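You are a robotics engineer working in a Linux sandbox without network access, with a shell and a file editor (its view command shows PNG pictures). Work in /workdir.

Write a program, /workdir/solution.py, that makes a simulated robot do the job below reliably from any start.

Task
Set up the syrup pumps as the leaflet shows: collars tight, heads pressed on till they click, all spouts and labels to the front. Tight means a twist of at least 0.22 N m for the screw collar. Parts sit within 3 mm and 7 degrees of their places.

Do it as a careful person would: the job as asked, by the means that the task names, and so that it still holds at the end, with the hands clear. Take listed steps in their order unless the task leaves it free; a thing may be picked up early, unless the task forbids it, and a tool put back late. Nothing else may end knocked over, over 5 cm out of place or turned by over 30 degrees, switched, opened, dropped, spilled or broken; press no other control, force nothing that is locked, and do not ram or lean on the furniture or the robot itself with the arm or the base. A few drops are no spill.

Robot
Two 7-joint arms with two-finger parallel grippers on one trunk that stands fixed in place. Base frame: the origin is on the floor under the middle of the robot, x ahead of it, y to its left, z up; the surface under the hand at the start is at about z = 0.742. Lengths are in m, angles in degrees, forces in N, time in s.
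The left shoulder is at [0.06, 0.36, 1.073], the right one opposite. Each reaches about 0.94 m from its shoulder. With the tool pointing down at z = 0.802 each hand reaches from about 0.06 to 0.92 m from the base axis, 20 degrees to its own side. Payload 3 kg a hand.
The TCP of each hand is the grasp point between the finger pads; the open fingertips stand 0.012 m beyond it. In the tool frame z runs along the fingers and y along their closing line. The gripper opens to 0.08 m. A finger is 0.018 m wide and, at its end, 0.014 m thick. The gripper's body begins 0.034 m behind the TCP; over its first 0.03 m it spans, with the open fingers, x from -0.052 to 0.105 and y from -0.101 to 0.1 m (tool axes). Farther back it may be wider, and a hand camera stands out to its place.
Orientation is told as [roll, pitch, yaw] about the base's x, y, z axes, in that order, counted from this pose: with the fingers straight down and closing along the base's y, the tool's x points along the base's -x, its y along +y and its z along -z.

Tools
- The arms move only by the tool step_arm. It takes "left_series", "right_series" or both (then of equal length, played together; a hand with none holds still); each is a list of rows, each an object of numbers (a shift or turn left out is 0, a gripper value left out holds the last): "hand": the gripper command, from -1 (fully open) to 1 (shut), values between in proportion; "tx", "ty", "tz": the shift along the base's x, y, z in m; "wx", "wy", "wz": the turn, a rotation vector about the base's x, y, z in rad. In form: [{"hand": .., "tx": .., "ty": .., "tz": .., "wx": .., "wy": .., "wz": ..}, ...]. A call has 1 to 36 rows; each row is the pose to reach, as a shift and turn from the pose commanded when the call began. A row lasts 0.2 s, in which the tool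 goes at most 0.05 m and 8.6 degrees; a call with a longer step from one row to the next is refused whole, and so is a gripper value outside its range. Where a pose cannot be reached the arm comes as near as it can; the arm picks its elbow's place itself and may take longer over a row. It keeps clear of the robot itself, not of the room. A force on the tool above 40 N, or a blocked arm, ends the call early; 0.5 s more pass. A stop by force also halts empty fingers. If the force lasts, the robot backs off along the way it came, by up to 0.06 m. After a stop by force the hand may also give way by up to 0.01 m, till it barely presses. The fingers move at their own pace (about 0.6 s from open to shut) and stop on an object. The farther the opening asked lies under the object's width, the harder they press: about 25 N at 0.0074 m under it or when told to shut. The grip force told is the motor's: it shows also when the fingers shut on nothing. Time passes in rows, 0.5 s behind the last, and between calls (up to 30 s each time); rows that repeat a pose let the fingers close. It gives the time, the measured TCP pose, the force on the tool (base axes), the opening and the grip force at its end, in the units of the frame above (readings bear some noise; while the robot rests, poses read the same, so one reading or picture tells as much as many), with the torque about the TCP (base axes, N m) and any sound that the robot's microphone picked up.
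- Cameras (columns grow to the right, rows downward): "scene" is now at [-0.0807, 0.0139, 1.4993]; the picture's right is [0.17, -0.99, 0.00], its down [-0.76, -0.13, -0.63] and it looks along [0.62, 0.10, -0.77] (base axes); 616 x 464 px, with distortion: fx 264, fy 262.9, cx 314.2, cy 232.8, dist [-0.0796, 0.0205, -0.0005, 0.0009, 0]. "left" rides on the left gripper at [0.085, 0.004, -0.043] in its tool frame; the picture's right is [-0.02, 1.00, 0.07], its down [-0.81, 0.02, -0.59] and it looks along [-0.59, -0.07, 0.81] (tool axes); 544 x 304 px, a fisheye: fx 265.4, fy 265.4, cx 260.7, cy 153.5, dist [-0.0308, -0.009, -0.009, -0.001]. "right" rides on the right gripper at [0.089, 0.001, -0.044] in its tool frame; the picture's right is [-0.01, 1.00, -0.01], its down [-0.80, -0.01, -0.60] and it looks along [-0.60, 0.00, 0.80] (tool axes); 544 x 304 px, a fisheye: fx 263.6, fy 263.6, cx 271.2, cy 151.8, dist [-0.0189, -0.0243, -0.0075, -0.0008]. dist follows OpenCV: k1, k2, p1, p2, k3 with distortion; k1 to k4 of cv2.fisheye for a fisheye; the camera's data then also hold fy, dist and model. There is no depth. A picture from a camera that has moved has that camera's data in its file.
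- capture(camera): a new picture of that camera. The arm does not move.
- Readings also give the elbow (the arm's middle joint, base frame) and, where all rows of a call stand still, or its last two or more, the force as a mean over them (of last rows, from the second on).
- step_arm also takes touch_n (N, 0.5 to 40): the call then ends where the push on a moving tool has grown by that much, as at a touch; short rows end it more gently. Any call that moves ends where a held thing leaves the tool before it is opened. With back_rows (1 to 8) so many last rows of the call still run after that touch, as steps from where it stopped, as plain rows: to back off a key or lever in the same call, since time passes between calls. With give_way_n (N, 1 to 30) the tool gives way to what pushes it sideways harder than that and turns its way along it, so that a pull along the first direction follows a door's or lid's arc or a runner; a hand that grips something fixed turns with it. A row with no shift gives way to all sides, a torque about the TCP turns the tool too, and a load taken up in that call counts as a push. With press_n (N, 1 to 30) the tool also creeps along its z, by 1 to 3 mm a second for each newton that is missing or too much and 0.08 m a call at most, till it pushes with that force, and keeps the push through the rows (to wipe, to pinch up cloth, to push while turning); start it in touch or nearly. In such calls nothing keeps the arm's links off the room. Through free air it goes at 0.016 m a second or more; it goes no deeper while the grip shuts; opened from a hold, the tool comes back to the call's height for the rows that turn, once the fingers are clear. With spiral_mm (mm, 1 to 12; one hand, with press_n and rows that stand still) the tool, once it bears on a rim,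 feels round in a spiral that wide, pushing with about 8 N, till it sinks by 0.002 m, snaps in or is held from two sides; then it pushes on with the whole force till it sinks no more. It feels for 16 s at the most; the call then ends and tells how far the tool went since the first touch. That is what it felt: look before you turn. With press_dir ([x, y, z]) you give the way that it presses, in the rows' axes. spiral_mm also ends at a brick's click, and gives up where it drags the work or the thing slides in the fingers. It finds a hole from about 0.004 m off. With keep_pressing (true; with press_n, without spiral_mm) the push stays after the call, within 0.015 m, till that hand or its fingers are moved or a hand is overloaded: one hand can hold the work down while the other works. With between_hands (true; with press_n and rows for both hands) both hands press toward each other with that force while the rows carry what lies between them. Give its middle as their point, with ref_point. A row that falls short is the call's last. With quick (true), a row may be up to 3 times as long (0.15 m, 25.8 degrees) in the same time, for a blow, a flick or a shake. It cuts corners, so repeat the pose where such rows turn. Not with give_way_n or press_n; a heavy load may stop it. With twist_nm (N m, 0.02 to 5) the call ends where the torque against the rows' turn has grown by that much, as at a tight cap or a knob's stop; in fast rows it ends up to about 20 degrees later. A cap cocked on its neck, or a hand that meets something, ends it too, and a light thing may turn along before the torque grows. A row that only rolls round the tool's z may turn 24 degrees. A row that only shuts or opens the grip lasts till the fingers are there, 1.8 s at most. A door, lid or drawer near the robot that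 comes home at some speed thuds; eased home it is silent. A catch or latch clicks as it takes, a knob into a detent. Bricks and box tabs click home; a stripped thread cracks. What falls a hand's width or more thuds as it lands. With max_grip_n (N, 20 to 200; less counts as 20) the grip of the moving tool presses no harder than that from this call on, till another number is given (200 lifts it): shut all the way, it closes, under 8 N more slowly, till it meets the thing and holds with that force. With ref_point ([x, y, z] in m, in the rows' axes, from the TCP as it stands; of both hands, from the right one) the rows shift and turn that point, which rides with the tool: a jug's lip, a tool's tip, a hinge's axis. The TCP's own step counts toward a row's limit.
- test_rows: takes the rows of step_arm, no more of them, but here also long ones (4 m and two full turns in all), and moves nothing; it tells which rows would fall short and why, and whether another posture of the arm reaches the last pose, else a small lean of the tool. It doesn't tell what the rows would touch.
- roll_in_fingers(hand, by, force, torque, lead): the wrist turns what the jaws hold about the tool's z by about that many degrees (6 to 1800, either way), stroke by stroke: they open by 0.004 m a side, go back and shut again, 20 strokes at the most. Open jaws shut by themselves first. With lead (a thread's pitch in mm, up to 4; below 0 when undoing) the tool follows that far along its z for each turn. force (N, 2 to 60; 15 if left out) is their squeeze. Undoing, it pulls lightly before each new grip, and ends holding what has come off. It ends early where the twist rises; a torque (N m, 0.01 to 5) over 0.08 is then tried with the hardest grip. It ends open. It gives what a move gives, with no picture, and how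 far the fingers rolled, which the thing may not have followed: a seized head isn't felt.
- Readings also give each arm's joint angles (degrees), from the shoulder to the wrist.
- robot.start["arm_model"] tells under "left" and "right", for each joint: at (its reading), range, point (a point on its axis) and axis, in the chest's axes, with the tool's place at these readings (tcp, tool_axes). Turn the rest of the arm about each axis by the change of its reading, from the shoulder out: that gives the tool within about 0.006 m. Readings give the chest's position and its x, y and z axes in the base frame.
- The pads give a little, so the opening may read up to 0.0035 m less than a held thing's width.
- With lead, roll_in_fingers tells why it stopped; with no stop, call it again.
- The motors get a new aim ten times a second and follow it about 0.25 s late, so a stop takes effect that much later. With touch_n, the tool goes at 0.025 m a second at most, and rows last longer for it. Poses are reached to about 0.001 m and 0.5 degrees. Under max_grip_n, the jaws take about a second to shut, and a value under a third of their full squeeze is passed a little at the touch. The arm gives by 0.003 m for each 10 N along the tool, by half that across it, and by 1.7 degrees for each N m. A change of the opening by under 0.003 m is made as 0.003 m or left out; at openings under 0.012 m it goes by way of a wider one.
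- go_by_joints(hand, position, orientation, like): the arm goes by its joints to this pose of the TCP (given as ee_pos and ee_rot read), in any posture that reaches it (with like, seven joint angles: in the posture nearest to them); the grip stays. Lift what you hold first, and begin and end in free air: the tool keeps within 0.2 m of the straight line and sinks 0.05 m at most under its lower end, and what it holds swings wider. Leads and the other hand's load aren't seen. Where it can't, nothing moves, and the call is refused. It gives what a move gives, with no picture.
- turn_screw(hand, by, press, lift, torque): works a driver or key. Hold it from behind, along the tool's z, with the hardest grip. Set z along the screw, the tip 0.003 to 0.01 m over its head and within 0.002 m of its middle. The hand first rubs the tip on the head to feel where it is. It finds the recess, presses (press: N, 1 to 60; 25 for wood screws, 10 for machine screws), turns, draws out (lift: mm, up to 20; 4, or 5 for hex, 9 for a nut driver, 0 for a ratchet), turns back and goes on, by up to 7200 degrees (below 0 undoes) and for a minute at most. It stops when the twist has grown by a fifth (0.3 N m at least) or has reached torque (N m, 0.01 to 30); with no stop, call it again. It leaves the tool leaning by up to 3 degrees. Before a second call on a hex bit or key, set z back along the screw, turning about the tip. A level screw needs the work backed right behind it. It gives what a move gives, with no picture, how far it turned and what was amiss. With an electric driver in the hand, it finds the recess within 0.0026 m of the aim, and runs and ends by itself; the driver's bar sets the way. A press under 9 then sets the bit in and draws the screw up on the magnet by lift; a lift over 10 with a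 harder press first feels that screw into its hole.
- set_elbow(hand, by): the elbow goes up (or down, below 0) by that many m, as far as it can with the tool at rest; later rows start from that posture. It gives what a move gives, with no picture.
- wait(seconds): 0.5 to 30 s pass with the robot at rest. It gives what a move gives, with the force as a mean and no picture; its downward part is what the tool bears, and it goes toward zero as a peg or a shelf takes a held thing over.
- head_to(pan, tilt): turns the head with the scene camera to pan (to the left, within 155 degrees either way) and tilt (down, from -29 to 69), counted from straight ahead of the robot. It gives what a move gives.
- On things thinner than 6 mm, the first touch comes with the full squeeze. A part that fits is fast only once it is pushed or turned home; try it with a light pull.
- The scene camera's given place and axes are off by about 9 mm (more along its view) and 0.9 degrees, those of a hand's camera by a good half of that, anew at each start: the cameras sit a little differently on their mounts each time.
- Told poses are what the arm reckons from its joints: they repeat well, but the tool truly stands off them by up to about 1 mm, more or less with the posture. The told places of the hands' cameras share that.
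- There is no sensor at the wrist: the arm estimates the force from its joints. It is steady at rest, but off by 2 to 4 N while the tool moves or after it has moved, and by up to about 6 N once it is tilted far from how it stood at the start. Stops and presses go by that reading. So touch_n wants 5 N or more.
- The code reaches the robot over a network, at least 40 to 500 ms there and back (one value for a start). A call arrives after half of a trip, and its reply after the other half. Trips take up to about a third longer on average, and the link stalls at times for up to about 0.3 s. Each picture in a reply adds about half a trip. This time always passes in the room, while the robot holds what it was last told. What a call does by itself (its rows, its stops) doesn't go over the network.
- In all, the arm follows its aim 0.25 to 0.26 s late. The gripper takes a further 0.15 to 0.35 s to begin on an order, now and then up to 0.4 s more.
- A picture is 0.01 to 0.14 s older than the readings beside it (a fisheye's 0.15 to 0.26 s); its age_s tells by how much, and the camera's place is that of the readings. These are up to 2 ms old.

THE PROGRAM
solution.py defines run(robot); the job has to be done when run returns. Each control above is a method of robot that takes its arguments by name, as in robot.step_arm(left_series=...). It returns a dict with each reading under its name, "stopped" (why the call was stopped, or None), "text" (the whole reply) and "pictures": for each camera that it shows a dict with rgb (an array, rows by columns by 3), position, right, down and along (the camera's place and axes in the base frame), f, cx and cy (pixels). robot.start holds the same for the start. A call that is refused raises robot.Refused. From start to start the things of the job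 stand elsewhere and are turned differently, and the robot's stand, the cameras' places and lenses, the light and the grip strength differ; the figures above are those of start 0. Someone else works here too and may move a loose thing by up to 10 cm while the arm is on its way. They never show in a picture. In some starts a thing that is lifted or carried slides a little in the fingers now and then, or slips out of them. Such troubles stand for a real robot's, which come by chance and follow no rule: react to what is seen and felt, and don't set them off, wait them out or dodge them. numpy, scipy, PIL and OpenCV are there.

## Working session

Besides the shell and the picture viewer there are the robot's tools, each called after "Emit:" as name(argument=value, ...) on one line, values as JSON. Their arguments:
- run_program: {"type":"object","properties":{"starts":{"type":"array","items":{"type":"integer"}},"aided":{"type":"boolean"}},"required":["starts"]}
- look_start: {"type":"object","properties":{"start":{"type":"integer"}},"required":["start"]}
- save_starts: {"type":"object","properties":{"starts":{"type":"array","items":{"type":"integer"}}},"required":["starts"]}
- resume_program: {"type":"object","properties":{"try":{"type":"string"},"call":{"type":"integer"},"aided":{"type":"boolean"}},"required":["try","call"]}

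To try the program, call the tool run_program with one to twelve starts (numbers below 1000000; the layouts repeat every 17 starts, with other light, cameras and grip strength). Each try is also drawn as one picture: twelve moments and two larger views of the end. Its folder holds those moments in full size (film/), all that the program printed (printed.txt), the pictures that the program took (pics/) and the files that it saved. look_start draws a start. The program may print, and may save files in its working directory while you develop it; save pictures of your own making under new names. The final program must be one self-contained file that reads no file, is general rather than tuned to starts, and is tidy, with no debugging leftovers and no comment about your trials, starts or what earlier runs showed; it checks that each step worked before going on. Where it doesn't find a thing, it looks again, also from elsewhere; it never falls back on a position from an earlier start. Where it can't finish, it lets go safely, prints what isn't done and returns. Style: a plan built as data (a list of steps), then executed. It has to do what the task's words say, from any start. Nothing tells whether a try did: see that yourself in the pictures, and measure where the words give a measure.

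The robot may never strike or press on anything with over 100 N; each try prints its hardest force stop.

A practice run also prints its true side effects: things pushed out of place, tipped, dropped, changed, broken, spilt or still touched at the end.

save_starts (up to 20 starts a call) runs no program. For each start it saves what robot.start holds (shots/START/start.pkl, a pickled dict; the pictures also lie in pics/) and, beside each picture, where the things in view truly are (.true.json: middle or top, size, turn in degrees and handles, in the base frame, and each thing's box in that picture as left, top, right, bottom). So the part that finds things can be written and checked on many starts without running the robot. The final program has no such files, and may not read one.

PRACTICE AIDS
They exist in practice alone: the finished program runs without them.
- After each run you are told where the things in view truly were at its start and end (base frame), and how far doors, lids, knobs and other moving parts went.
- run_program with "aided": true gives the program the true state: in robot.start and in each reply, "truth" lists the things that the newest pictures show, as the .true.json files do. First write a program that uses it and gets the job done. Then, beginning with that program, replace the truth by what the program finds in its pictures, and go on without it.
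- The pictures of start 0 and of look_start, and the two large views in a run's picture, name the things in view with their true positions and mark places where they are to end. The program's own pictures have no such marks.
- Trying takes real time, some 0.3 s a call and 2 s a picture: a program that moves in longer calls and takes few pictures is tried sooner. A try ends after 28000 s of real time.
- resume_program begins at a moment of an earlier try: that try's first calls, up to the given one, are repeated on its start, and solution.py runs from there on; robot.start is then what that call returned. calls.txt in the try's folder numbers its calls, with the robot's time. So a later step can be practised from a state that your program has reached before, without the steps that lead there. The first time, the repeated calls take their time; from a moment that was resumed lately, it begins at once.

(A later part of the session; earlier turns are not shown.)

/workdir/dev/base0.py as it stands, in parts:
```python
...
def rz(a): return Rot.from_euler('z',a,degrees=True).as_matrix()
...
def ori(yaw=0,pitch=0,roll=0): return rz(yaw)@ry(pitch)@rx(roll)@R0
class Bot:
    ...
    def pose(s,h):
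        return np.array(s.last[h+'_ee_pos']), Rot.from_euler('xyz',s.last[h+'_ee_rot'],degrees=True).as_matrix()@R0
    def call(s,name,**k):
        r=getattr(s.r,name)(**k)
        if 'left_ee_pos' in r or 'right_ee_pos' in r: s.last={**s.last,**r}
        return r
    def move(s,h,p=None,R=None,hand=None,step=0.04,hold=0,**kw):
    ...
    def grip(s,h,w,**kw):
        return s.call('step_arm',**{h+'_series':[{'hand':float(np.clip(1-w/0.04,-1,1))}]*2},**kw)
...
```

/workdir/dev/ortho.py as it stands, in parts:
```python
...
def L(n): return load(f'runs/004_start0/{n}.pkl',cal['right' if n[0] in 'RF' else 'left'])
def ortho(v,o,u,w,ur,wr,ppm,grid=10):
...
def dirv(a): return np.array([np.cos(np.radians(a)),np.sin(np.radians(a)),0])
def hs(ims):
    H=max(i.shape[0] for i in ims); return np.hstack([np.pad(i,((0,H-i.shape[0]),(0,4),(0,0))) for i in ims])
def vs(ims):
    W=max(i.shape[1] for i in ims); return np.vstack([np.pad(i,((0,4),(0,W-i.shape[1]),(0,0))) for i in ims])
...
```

View /workdir/tmp/a.png

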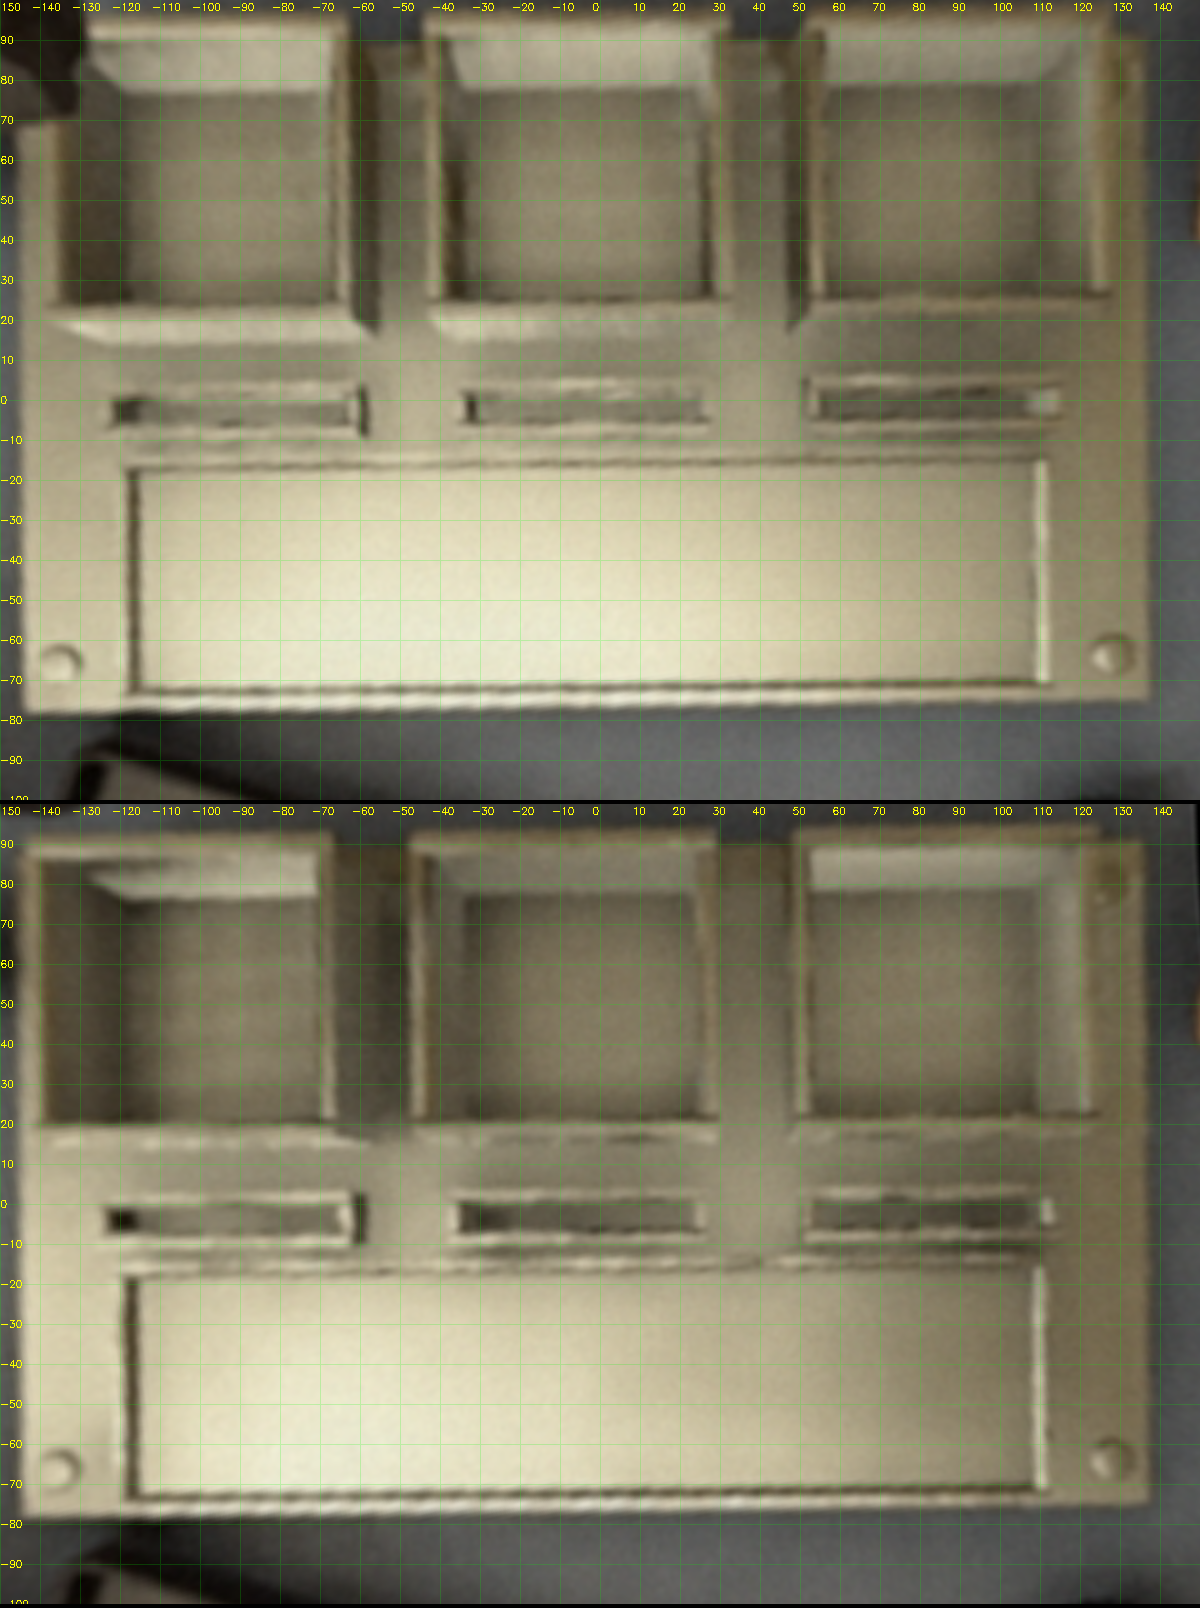

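View /workdir/tmp/b.png

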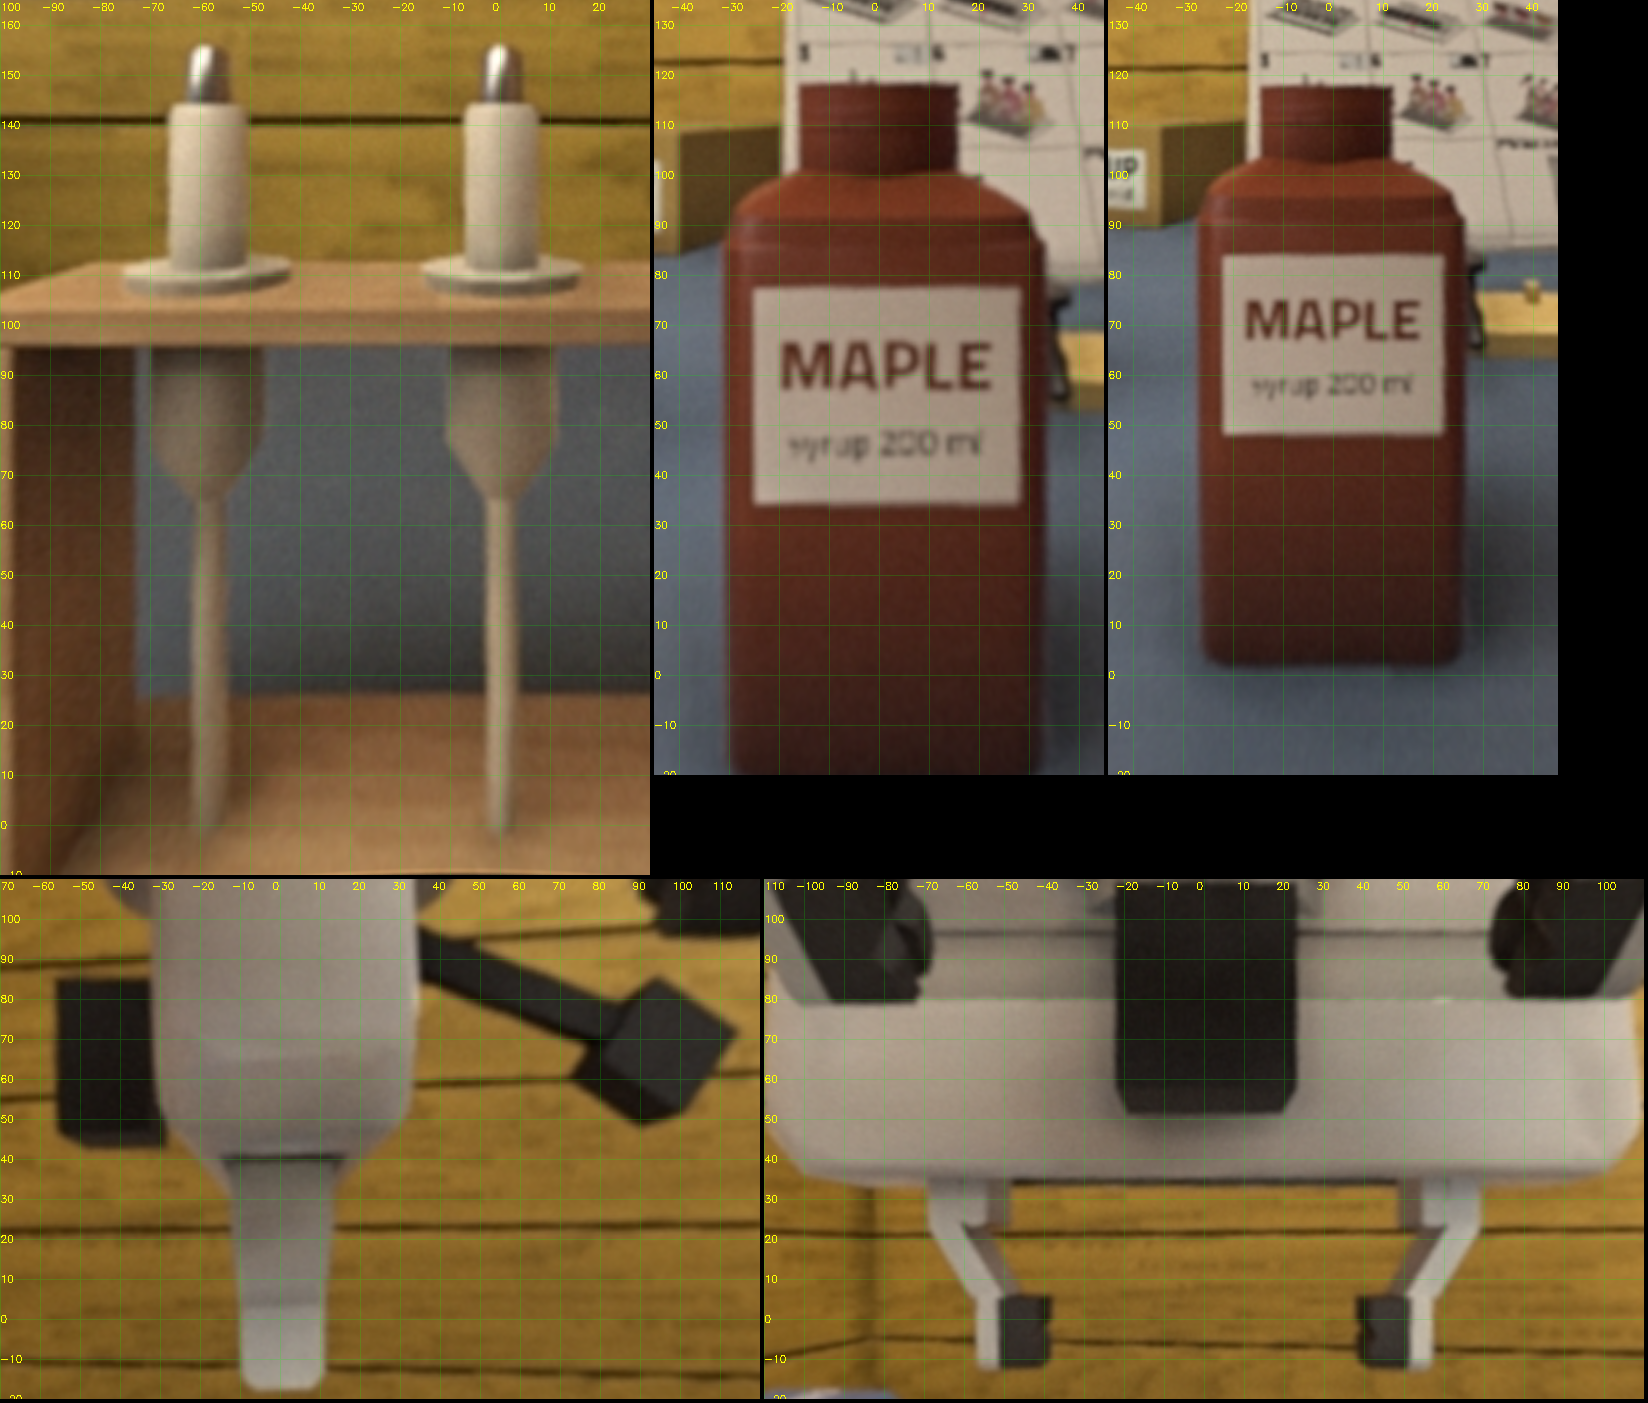

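```bash
cd /workdir
cat dev/base0.py > solution.py; cat >> solution.py <<'E'
def run(robot):
    b=Bot(robot)
    A=-9.35; C=np.array([0.6062,0.0327,0.747])
    def rack(u,w,z): return C+rz(A)@np.array([w,-u,z])/1000
    def say(tag,r,h):
        extra=[l for l in r['text'].split('\n') if not l.startswith(('left_','right_','chest','head','t:','left j','right j'))]
        print(tag,r['t'],r[h+'_ee_pos'],r[h+'_ee_rot'],'F',r[h+'_wrist_force'],'T',r[h+'_ft_torque'],'w',r[h+'_width'],r[h+'_finger_force'],extra)
    def truth(h,name):
        r=b.call('capture',camera=h); p=b.pose(h)[0]
        c=[t for t in r['truth'] if t['name']==name]
        if c:
            t=min(c,key=lambda t:np.linalg.norm(t['centre'][:2]-p[:2])); print('   truth',name,t['centre'],t['yaw'],t['tilt'],t['foot_top_z'])
    def over(h,p,yaw,z):
        q=b.pose(h)[0]; b.move(h,[q[0],q[1],z]); b.move(h,[p[0],p[1],z],ori(yaw))
    def pick(h,name,p,yaw,w,z=0.98):
        over(h,p,yaw,z); b.grip(h,w); b.move(h,p,ori(yaw),step=.02); b.move(h,p,ori(yaw)); say('grip '+name,b.grip(h,0),h)
    def place(h,name,p,yaw,w,z=0.98,up=0.025,rel=True):
        over(h,p,yaw,z); b.move(h,p+[0,0,up],ori(yaw),step=.02); say(' above',b.move(h,p+[0,0,up],ori(yaw)),h); truth(h,name)
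        print('  want',p.round(4)); say(' touch',b.move(h,p-[0,0,0.004],ori(yaw),step=.004,touch_n=6),h); truth(h,name)
        if rel: b.grip(h,w); b.move(h,b.pose(h)[0]+[0,0,0.05]); truth(h,name)
    b.move('left',[0.45,0.5,1.1],ori())
    pick('right','drip trough',[0.466,0.083,0.761],61,0.07)
    place('right','drip trough',rack(0,-50.5,19),90+A,0.06)
    pick('right','berry plate',[0.526,-0.257,0.782],76,0.025)
    place('right','berry plate',rack(0,-10,35),90+A,0.013)
    b.move('right',[0.55,0,1.05]); b.move('right',[0.45,-0.4,1.05],ori())
    pick('left','berry bottle',[0.514,0.239,0.833],5,0.08)
    place('left','berry bottle',rack(0,41.5,91),A,0.07,up=0.05)
    b.move('left',[0.6,0.1,1.05]); b.move('left',[0.45,0.45,1.05],ori())
    pick('right','pump stem',[0.627,-0.227,0.882],0,0.04,z=1.02)
    place('right','pump stem',rack(0,41.5,119+134-108.5),0,0.04,z=1.02,up=0.05)
    pick('right','screw collar',[0.458,-0.074,0.769],0,0.07)
    place('right','screw collar',rack(0,41.5,119+7+6),0,0.06,up=0.06,rel=False)
    for i in range(2):
        r=b.call('roll_in_fingers',hand='right',by=900,force=15,torque=0.3,lead=3.0); say('roll',r,'right'); print([k for k in r if k not in robot.start]); truth('right','screw collar')
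    b.grip('right',0.07)
    b.move('right',b.pose('right')[0]+[0,0,0.1]);truth('right','screw collar'); b.move('right',[0.45,-0.4,1.05],ori())
    pick('left','pump head',[0.705,0.310,0.779],-4,0.05)
    place('left','pump head',rack(0,41.5,119+35.5+25),A,0.06,up=0.025,rel=False,z=1.0)
    say('press',b.call('step_arm',left_series=[{}]*10,press_n=28),'left'); truth('left','pump head')
    b.grip('left',0.06); b.move('left',b.pose('left')[0]+[0,0,0.05]);truth('left','pump head')
E
```

```text
(no output)
```

Emit:
run_program(starts=[0], aided=true)

```text
start 0: the program ran to its end; ended at 255 s after 108 calls; force stops 3, the hardest at 63 N; side effects: none; picture: runs/005_start0/film.png
truly, at the start (base frame, m): drip trough middle [0.466, 0.083, 0.751], turned -119.0 degrees; maple plate middle [0.507, -0.333, 0.766], turned 76.0 degrees; maple bottle middle [0.527, 0.37, 0.801], turned -88.0 degrees; pump stem middle [0.644, -0.171, 0.826], turned 5.0 degrees; berry plate middle [0.526, -0.257, 0.766], turned -104.0 degrees; berry bottle middle [0.514, 0.239, 0.801], turned -85.0 degrees; pump stem middle [0.627, -0.227, 0.826], turned -154.0 degrees; honey plate middle [0.546, -0.181, 0.766], turned -104.0 degrees; honey bottle middle [0.623, 0.523, 0.801], turned -78.0 degrees; pump stem middle [0.61, -0.283, 0.826], turned 8.0 degrees; screw collar middle [0.458, -0.074, 0.752], turned -87.0 degrees; pump head middle [0.688, 0.386, 0.767], turned -88.0 degrees; screw collar middle [0.399, -0.149, 0.752], turned -126.0 degrees; pump head middle [0.673, 0.308, 0.767], turned -94.0 degrees; screw collar middle [0.433, -0.249, 0.752], turned 97.0 degrees; pump head middle [0.718, 0.191, 0.755], turned 97.0 degrees
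truly, at the end (base frame, m): drip trough middle [0.516, 0.022, 0.761], turned -96.0 degrees; maple plate middle [0.507, -0.333, 0.766], turned 76.0 degrees; maple bottle middle [0.527, 0.37, 0.801], turned -88.0 degrees; pump stem middle [0.647, -0.17, 0.826], turned 5.0 degrees; berry plate middle [0.526, -0.257, 0.766], turned -104.0 degrees; berry bottle middle [0.649, 0.027, 0.808], turned -99.0 degrees; pump stem middle [0.649, 0.026, 0.836], turned 37.0 degrees; honey plate middle [0.546, -0.181, 0.766], turned -104.0 degrees; honey bottle middle [0.623, 0.523, 0.801], turned -78.0 degrees; pump stem middle [0.614, -0.282, 0.826], turned 8.0 degrees; screw collar middle [0.649, 0.027, 0.872], turned -165.0 degrees; pump head middle [0.684, 0.39, 0.761], turned -88.0 degrees; screw collar middle [0.399, -0.149, 0.752], turned -126.0 degrees; pump head middle [0.615, 0.029, 0.906], turned -94.0 degrees; screw collar middle [0.433, -0.249, 0.752], turned 97.0 degrees; pump head middle [0.718, 0.191, 0.755], turned 97.0 degrees
as much as was asked; the commanded pose now lies on the row's line, as far along as the tool got
 touch 143.2 [0.648, 0.0261, 0.9139] [0.2, 0.0, -0.1] F [-1.3, -1.2, 1.3] T [-0.02, -0.16, 0.02] w 0.043 25.4 ['stops so far: 3, the hardest at 63 N', "stopped in row 9 (right hand): the force on the tool changed by as much as was asked; the commanded pose now lies on the row's line, as far along as the tool got"]
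   truth screw collar [0.646, 0.026, 0.897] -86.0 5 [0.885, 0.91]
roll 165.6 [0.6468, 0.0267, 0.9122] [-0.1, 0.4, 120.0] F [0.3, -0.7, 1.3] T [0.0, -0.01, 0.05] w 0.013 19.4 ['stops so far: 3, the hardest at 63 N', 'fingers rolled: 60.0', 'strokes: 1', 'stopped: the grip shut on nothing']
['left_mean force', 'right_mean force', 'stops so far', 'fingers rolled', 'strokes']
   truth screw collar [0.648, 0.026, 0.872] -166.0 0 [0.862, 0.883]
roll 216.4 [0.6475, 0.0269, 0.9111] [0.1, -0.1, -60.6] F [-1.1, -1.0, -0.3] T [0.26, -0.13, 0.02] w 0.0216 0.1 ['stops so far: 3, the hardest at 63 N', 'fingers rolled: 900.0', 'strokes: 6']
['left_mean force', 'right_mean force', 'stops so far', 'fingers rolled', 'strokes']
   truth screw collar [0.648, 0.027, 0.872] -166.0 0 [0.862, 0.883]
   truth screw collar [0.648, 0.027, 0.872] -166.0 0 [0.862, 0.883]
grip pump head 237.2 [0.7052, 0.3104, 0.7791] [0.0, 0.0, -4.2] F [0.3, -0.2, -0.1] T [-0.08, 0.1, -0.08] w 0.0324 25.1 ['stops so far: 3, the hardest at 63 N']
 above 244.3 [0.6466, 0.0259, 0.9516] [0.0, -0.1, -9.4] F [0.5, 0.0, -0.7] T [0.0, 0.07, 0.06] w 0.0324 24.8 ['stops so far: 3, the hardest at 63 N']
   truth pump head [0.614, 0.031, 0.941] -99.0 3 [0.926, 0.956]
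  want [0.6471 0.026  0.9265]
STOP stopped in row 5 (left hand): the force on the tool changed by as much as was asked; the commanded pose now lies on the row's line, as far along as the tool got
 touch 246.8 [0.6471, 0.0256, 0.9385] [0.1, 0.0, -8.9] F [0.0, 2.3, 0.2] T [-0.29, 0.02, -0.02] w 0.0324 25.4 ['stops so far: 3, the hardest at 63 N', "stopped in row 5 (left hand): the force on the tool changed by as much as was asked; the commanded pose now lies on the row's line, as far along as the tool got"]
   truth pump head [0.614, 0.03, 0.928] -99.0 2 [0.913, 0.942]
press 250.2 [0.6478, 0.0245, 0.9275] [-0.1, -0.6, -8.8] F [-2.7, 2.0, 22.1] T [-0.08, 0.12, 0.17] w 0.0331 24.8 ['stops so far: 3, the hardest at 63 N']
   truth pump head [0.622, 0.028, 0.907] -94.0 27 [0.873, 0.941]
   truth pump head [0.615, 0.029, 0.906] -94.0 29 [0.871, 0.941]
```

```bash
cd /workdir; head -48 runs/005_start0/printed.txt | sed 's/the commanded pose now lies.*//; s/stops so far[^,]*, the hardest at//' | cut -c1-260
```

```text
STOP stopped in row 11 (right hand): the force on the tool passed its limit at 63 N (the readings are from after the stop); the commanded pose is now the measured one
grip drip trough 18.8 [0.4658, 0.0831, 0.7613] [-0.1, 0.0, 61.0] F [-0.9, -0.4, 4.4] T [0.1, -0.15, 0.03] w 0.0027 24.8 [' 63 N']
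 above 26.3 [0.556, 0.0408, 0.7916] [-0.1, -0.1, 80.6] F [-0.5, -1.5, -0.8] T [0.17, -0.07, -0.03] w 0.0027 24.6 [' 63 N']
   truth drip trough [0.528, 0.02, 0.782] -99.0 0 [0.772, 0.791]
  want [0.5564 0.0409 0.766 ]
STOP stopped in row 7 (right hand): the force on the tool changed by as much as was asked; 
 touch 29.1 [0.5559, 0.0416, 0.7725] [-0.1, 0.0, 80.6] F [-1.5, -2.1, -1.4] T [0.18, -0.24, 0.06] w 0.0027 24.8 [' 63 N', "stopped in row 7 (right hand): the force on the tool changed by as much as was asked; 
   truth drip trough [0.528, 0.021, 0.763] -99.0 0 [0.753, 0.772]
   truth drip trough [0.516, 0.022, 0.761] -96.0 18 [0.742, 0.779]
STOP stopped in row 9 (right hand): the force on the tool passed its limit at 52 N (the readings are from after the stop); the commanded pose is now the measured one
STOP stopped in row 2 (right hand): the force on the tool passed its limit at 43 N (the readings are from after the stop); the commanded pose is now the measured one
grip berry plate 44.4 [0.5362, -0.256, 0.8608] [-6.0, -1.0, 75.5] F [-0.9, 0.0, 2.0] T [-0.03, -0.3, -0.07] w 0.0 18.3 [' 63 N']
 above 52.1 [0.5955, 0.0348, 0.8068] [-0.2, 0.2, 80.7] F [-1.0, -1.4, 1.2] T [0.2, -0.14, -0.01] w 0.0 19.1 [' 63 N']
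   truth berry plate [0.526, -0.257, 0.766] -104.0 0 [0.747, 0.785]
  want [0.5963 0.0343 0.782 ]
 touch 55.1 [0.5969, 0.0335, 0.7777] [0.4, -0.1, 80.6] F [0.6, -0.8, 0.7] T [0.0, -0.05, 0.03] w 0.0 17.9 [' 63 N']
   truth berry plate [0.526, -0.257, 0.766] -104.0 0 [0.747, 0.785]
   truth berry plate [0.526, -0.257, 0.766] -104.0 0 [0.747, 0.785]
grip berry bottle 77.5 [0.5135, 0.2392, 0.8323] [-0.3, 0.2, 4.8] F [1.0, 2.3, -1.4] T [-0.26, 0.09, 0.1] w 0.0562 25.4 [' 63 N']
 above 84.4 [0.6475, 0.027, 0.8876] [0.3, 0.1, -9.6] F [0.0, 0.2, -2.4] T [-0.17, -0.03, 0.04] w 0.056 24.9 [' 63 N']
   truth berry bottle [0.648, 0.027, 0.855] -100.0 0 [0.795, 0.915]
  want [0.6471 0.026  0.838 ]
STOP stopped in row 7 (left hand): the force on the tool changed by as much as was asked; 
 touch 87.1 [0.6473, 0.0259, 0.8698] [0.2, -0.2, -9.6] F [0.0, 1.1, -1.9] T [-0.33, -0.13, 0.0] w 0.0562 24.7 [' 63 N', "stopped in row 7 (left hand): the force on the tool changed by as much as was asked; 
   truth berry bottle [0.648, 0.026, 0.838] -100.0 0 [0.778, 0.897]
   truth berry bottle [0.649, 0.026, 0.808] -99.0 0 [0.748, 0.867]
grip pump stem 106.5 [0.6268, -0.2272, 0.8814] [0.0, -0.1, 0.0] F [-0.6, -0.8, 1.4] T [0.22, -0.26, 0.05] w 0.014 25.3 [' 63 N']
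 above 113.2 [0.6473, 0.0256, 0.9418] [-0.1, 0.4, 0.0] F [-1.0, -1.1, -0.9] T [0.07, -0.26, 0.01] w 0.0146 25.4 [' 63 N']
   truth pump stem [0.649, 0.026, 0.886] -154.0 0 [0.808, 0.964]
  want [0.6471 0.026  0.8915]
STOP stopped in row 14 (right hand): the force on the tool changed by as much as was asked; 
 touch 117.5 [0.647, 0.0257, 0.8918] [0.0, -0.1, 0.0] F [-0.8, -2.0, 0.8] T [0.28, -0.21, 0.03] w 0.0144 25.6 [' 63 N', "stopped in row 14 (right hand): the force on the tool changed by as much as was asked; 
   truth pump stem [0.65, 0.026, 0.836] -153.0 0 [0.759, 0.914]
   truth pump stem [0.65, 0.026, 0.836] -153.0 0 [0.759, 0.914]
grip screw collar 133.3 [0.4587, -0.0738, 0.7689] [0.0, -0.1, 0.0] F [-0.5, -1.0, -0.1] T [0.01, -0.16, 0.09] w 0.043 25.0 [' 63 N']
 above 140.1 [0.647, 0.0254, 0.9386] [0.0, 0.3, 0.0] F [-0.8, -1.1, 1.8] T [0.09, -0.17, -0.09] w 0.043 24.3 [' 63 N']
   truth screw collar [0.644, 0.025, 0.922] -86.0 0 [0.912, 0.933]
  want [0.6471 0.026  0.879 ]
STOP stopped in row 9 (right hand): the force on the tool changed by as much as was asked; 
 touch 143.2 [0.648, 0.0261, 0.9139] [0.2, 0.0, -0.1] F [-1.3, -1.2, 1.3] T [-0.02, -0.16, 0.02] w 0.043 25.4 [' 63 N', "stopped in row 9 (right hand): the force on the tool changed by as much as was asked; 
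   truth screw collar [0.646, 0.026, 0.897] -86.0 5 [0.885, 0.91]
roll 165.6 [0.6468, 0.0267, 0.9122] [-0.1, 0.4, 120.0] F [0.3, -0.7, 1.3] T [0.0, -0.01, 0.05] w 0.013 19.4 [' 63 N', 'fingers rolled: 60.0', 'strokes: 1', 'stopped: the grip shut on nothing']
['left_mean force', 'right_mean force', 'stops so far', 'fingers rolled', 'strokes']
   truth screw collar [0.648, 0.026, 0.872] -166.0 0 [0.862, 0.883]
roll 216.4 [0.6475, 0.0269, 0.9111] [0.1, -0.1, -60.6] F [-1.1, -1.0, -0.3] T [0.26, -0.13, 0.02] w 0.0216 0.1 [' 63 N', 'fingers rolled: 900.0', 'strokes: 6']
['left_mean force', 'right_mean force', 'stops so far', 'fingers rolled', 'strokes']
   truth screw collar [0.648, 0.027, 0.872] -166.0 0 [0.862, 0.883]
   truth screw collar [0.648, 0.027, 0.872] -166.0 0 [0.862, 0.883]
```

View /workdir/runs/005_start0/film.png

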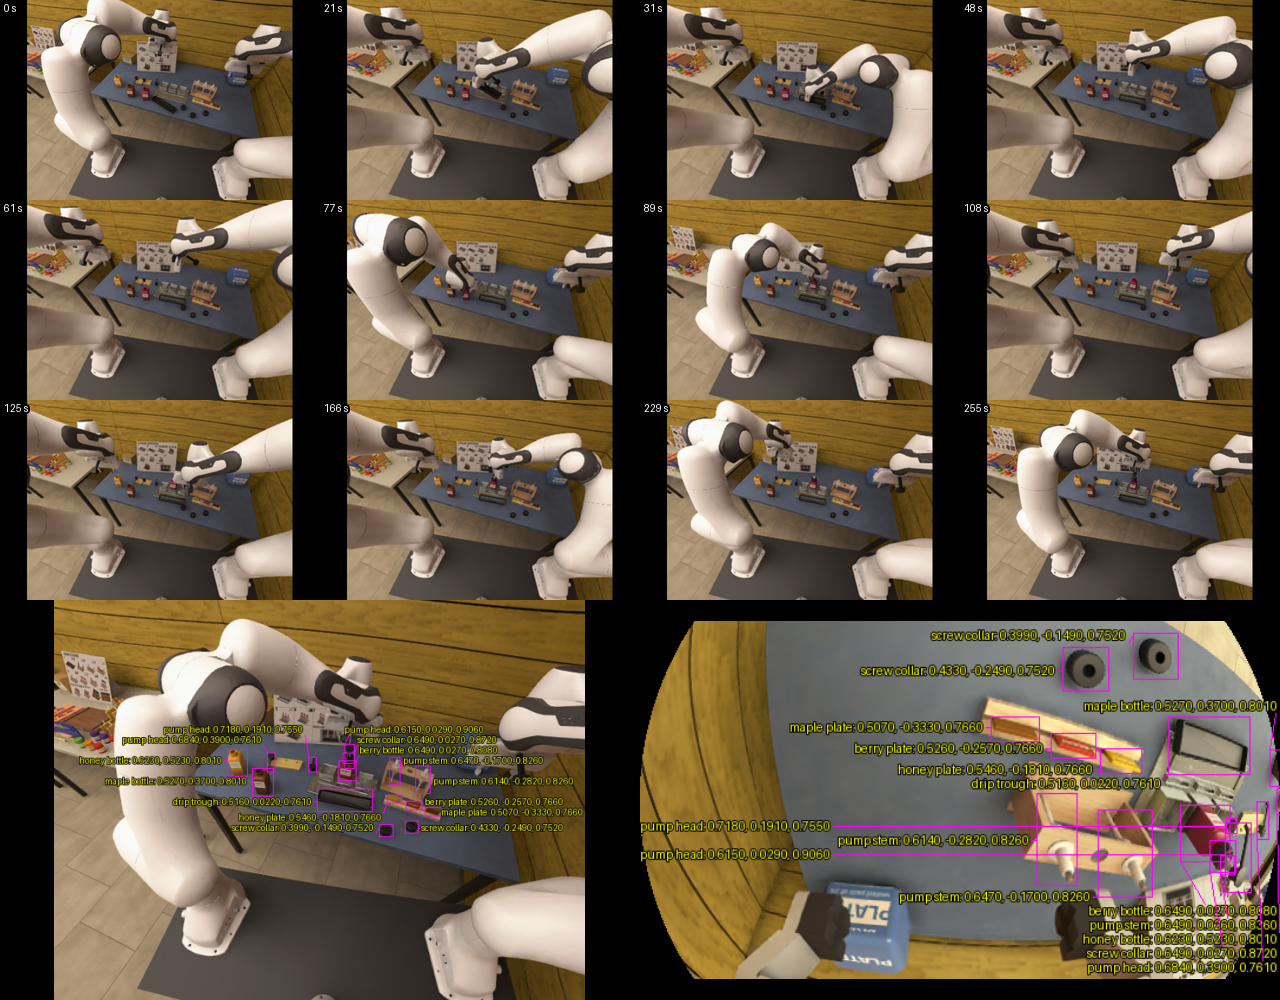

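```bash
cd /workdir
cat > tmp/o1.py <<'E'
import sys; sys.path.insert(0,'dev')
from ortho import *
a=-9.35
C=np.array([0.649,0.0265,0.742])
H=np.array([0.673,0.308,0.754])+dirv(-4)*0.032
r1=hs([ortho(L('L_head0'),H,dirv(176),Z,(-25,90),(-10,40),7),ortho(L('R_collar2'),[0.399,-0.149,0.742],dirv(-110),Z,(-30,30),(-15,35),7),ortho(L('R_collar0'),[0.399,-0.149,0.763],dirv(-90),dirv(0),(-25,25),(-25,25),7)])
r2=hs([ortho(L('L_head1'),H+[0,0,0.023],dirv(176),dirv(266),(-25,90),(-22,22),7),ortho(L('L_head0'),np.array([0.718,0.191,0.742])-dirv(7)*0.032,dirv(187),Z,(-90,25),(-10,35),7)])
r3=hs([ortho(L('R_slot0'),C+[0,0,0.022],dirv(a-90),dirv(a),(40,150),(-75,50),5),ortho(L('R_pocket'),C+[0,0,0.044],dirv(a-90),dirv(a),(-50,50),(-75,50),5),ortho(L('R_rack4'),C-dirv(a)*0.034,dirv(a-90),Z,(-50,50),(-60,65),5)])
cv2.imwrite('tmp/b.png',vs([r1,r2,r3]))
E
python3 tmp/o1.py
```

```text
(no output)
```

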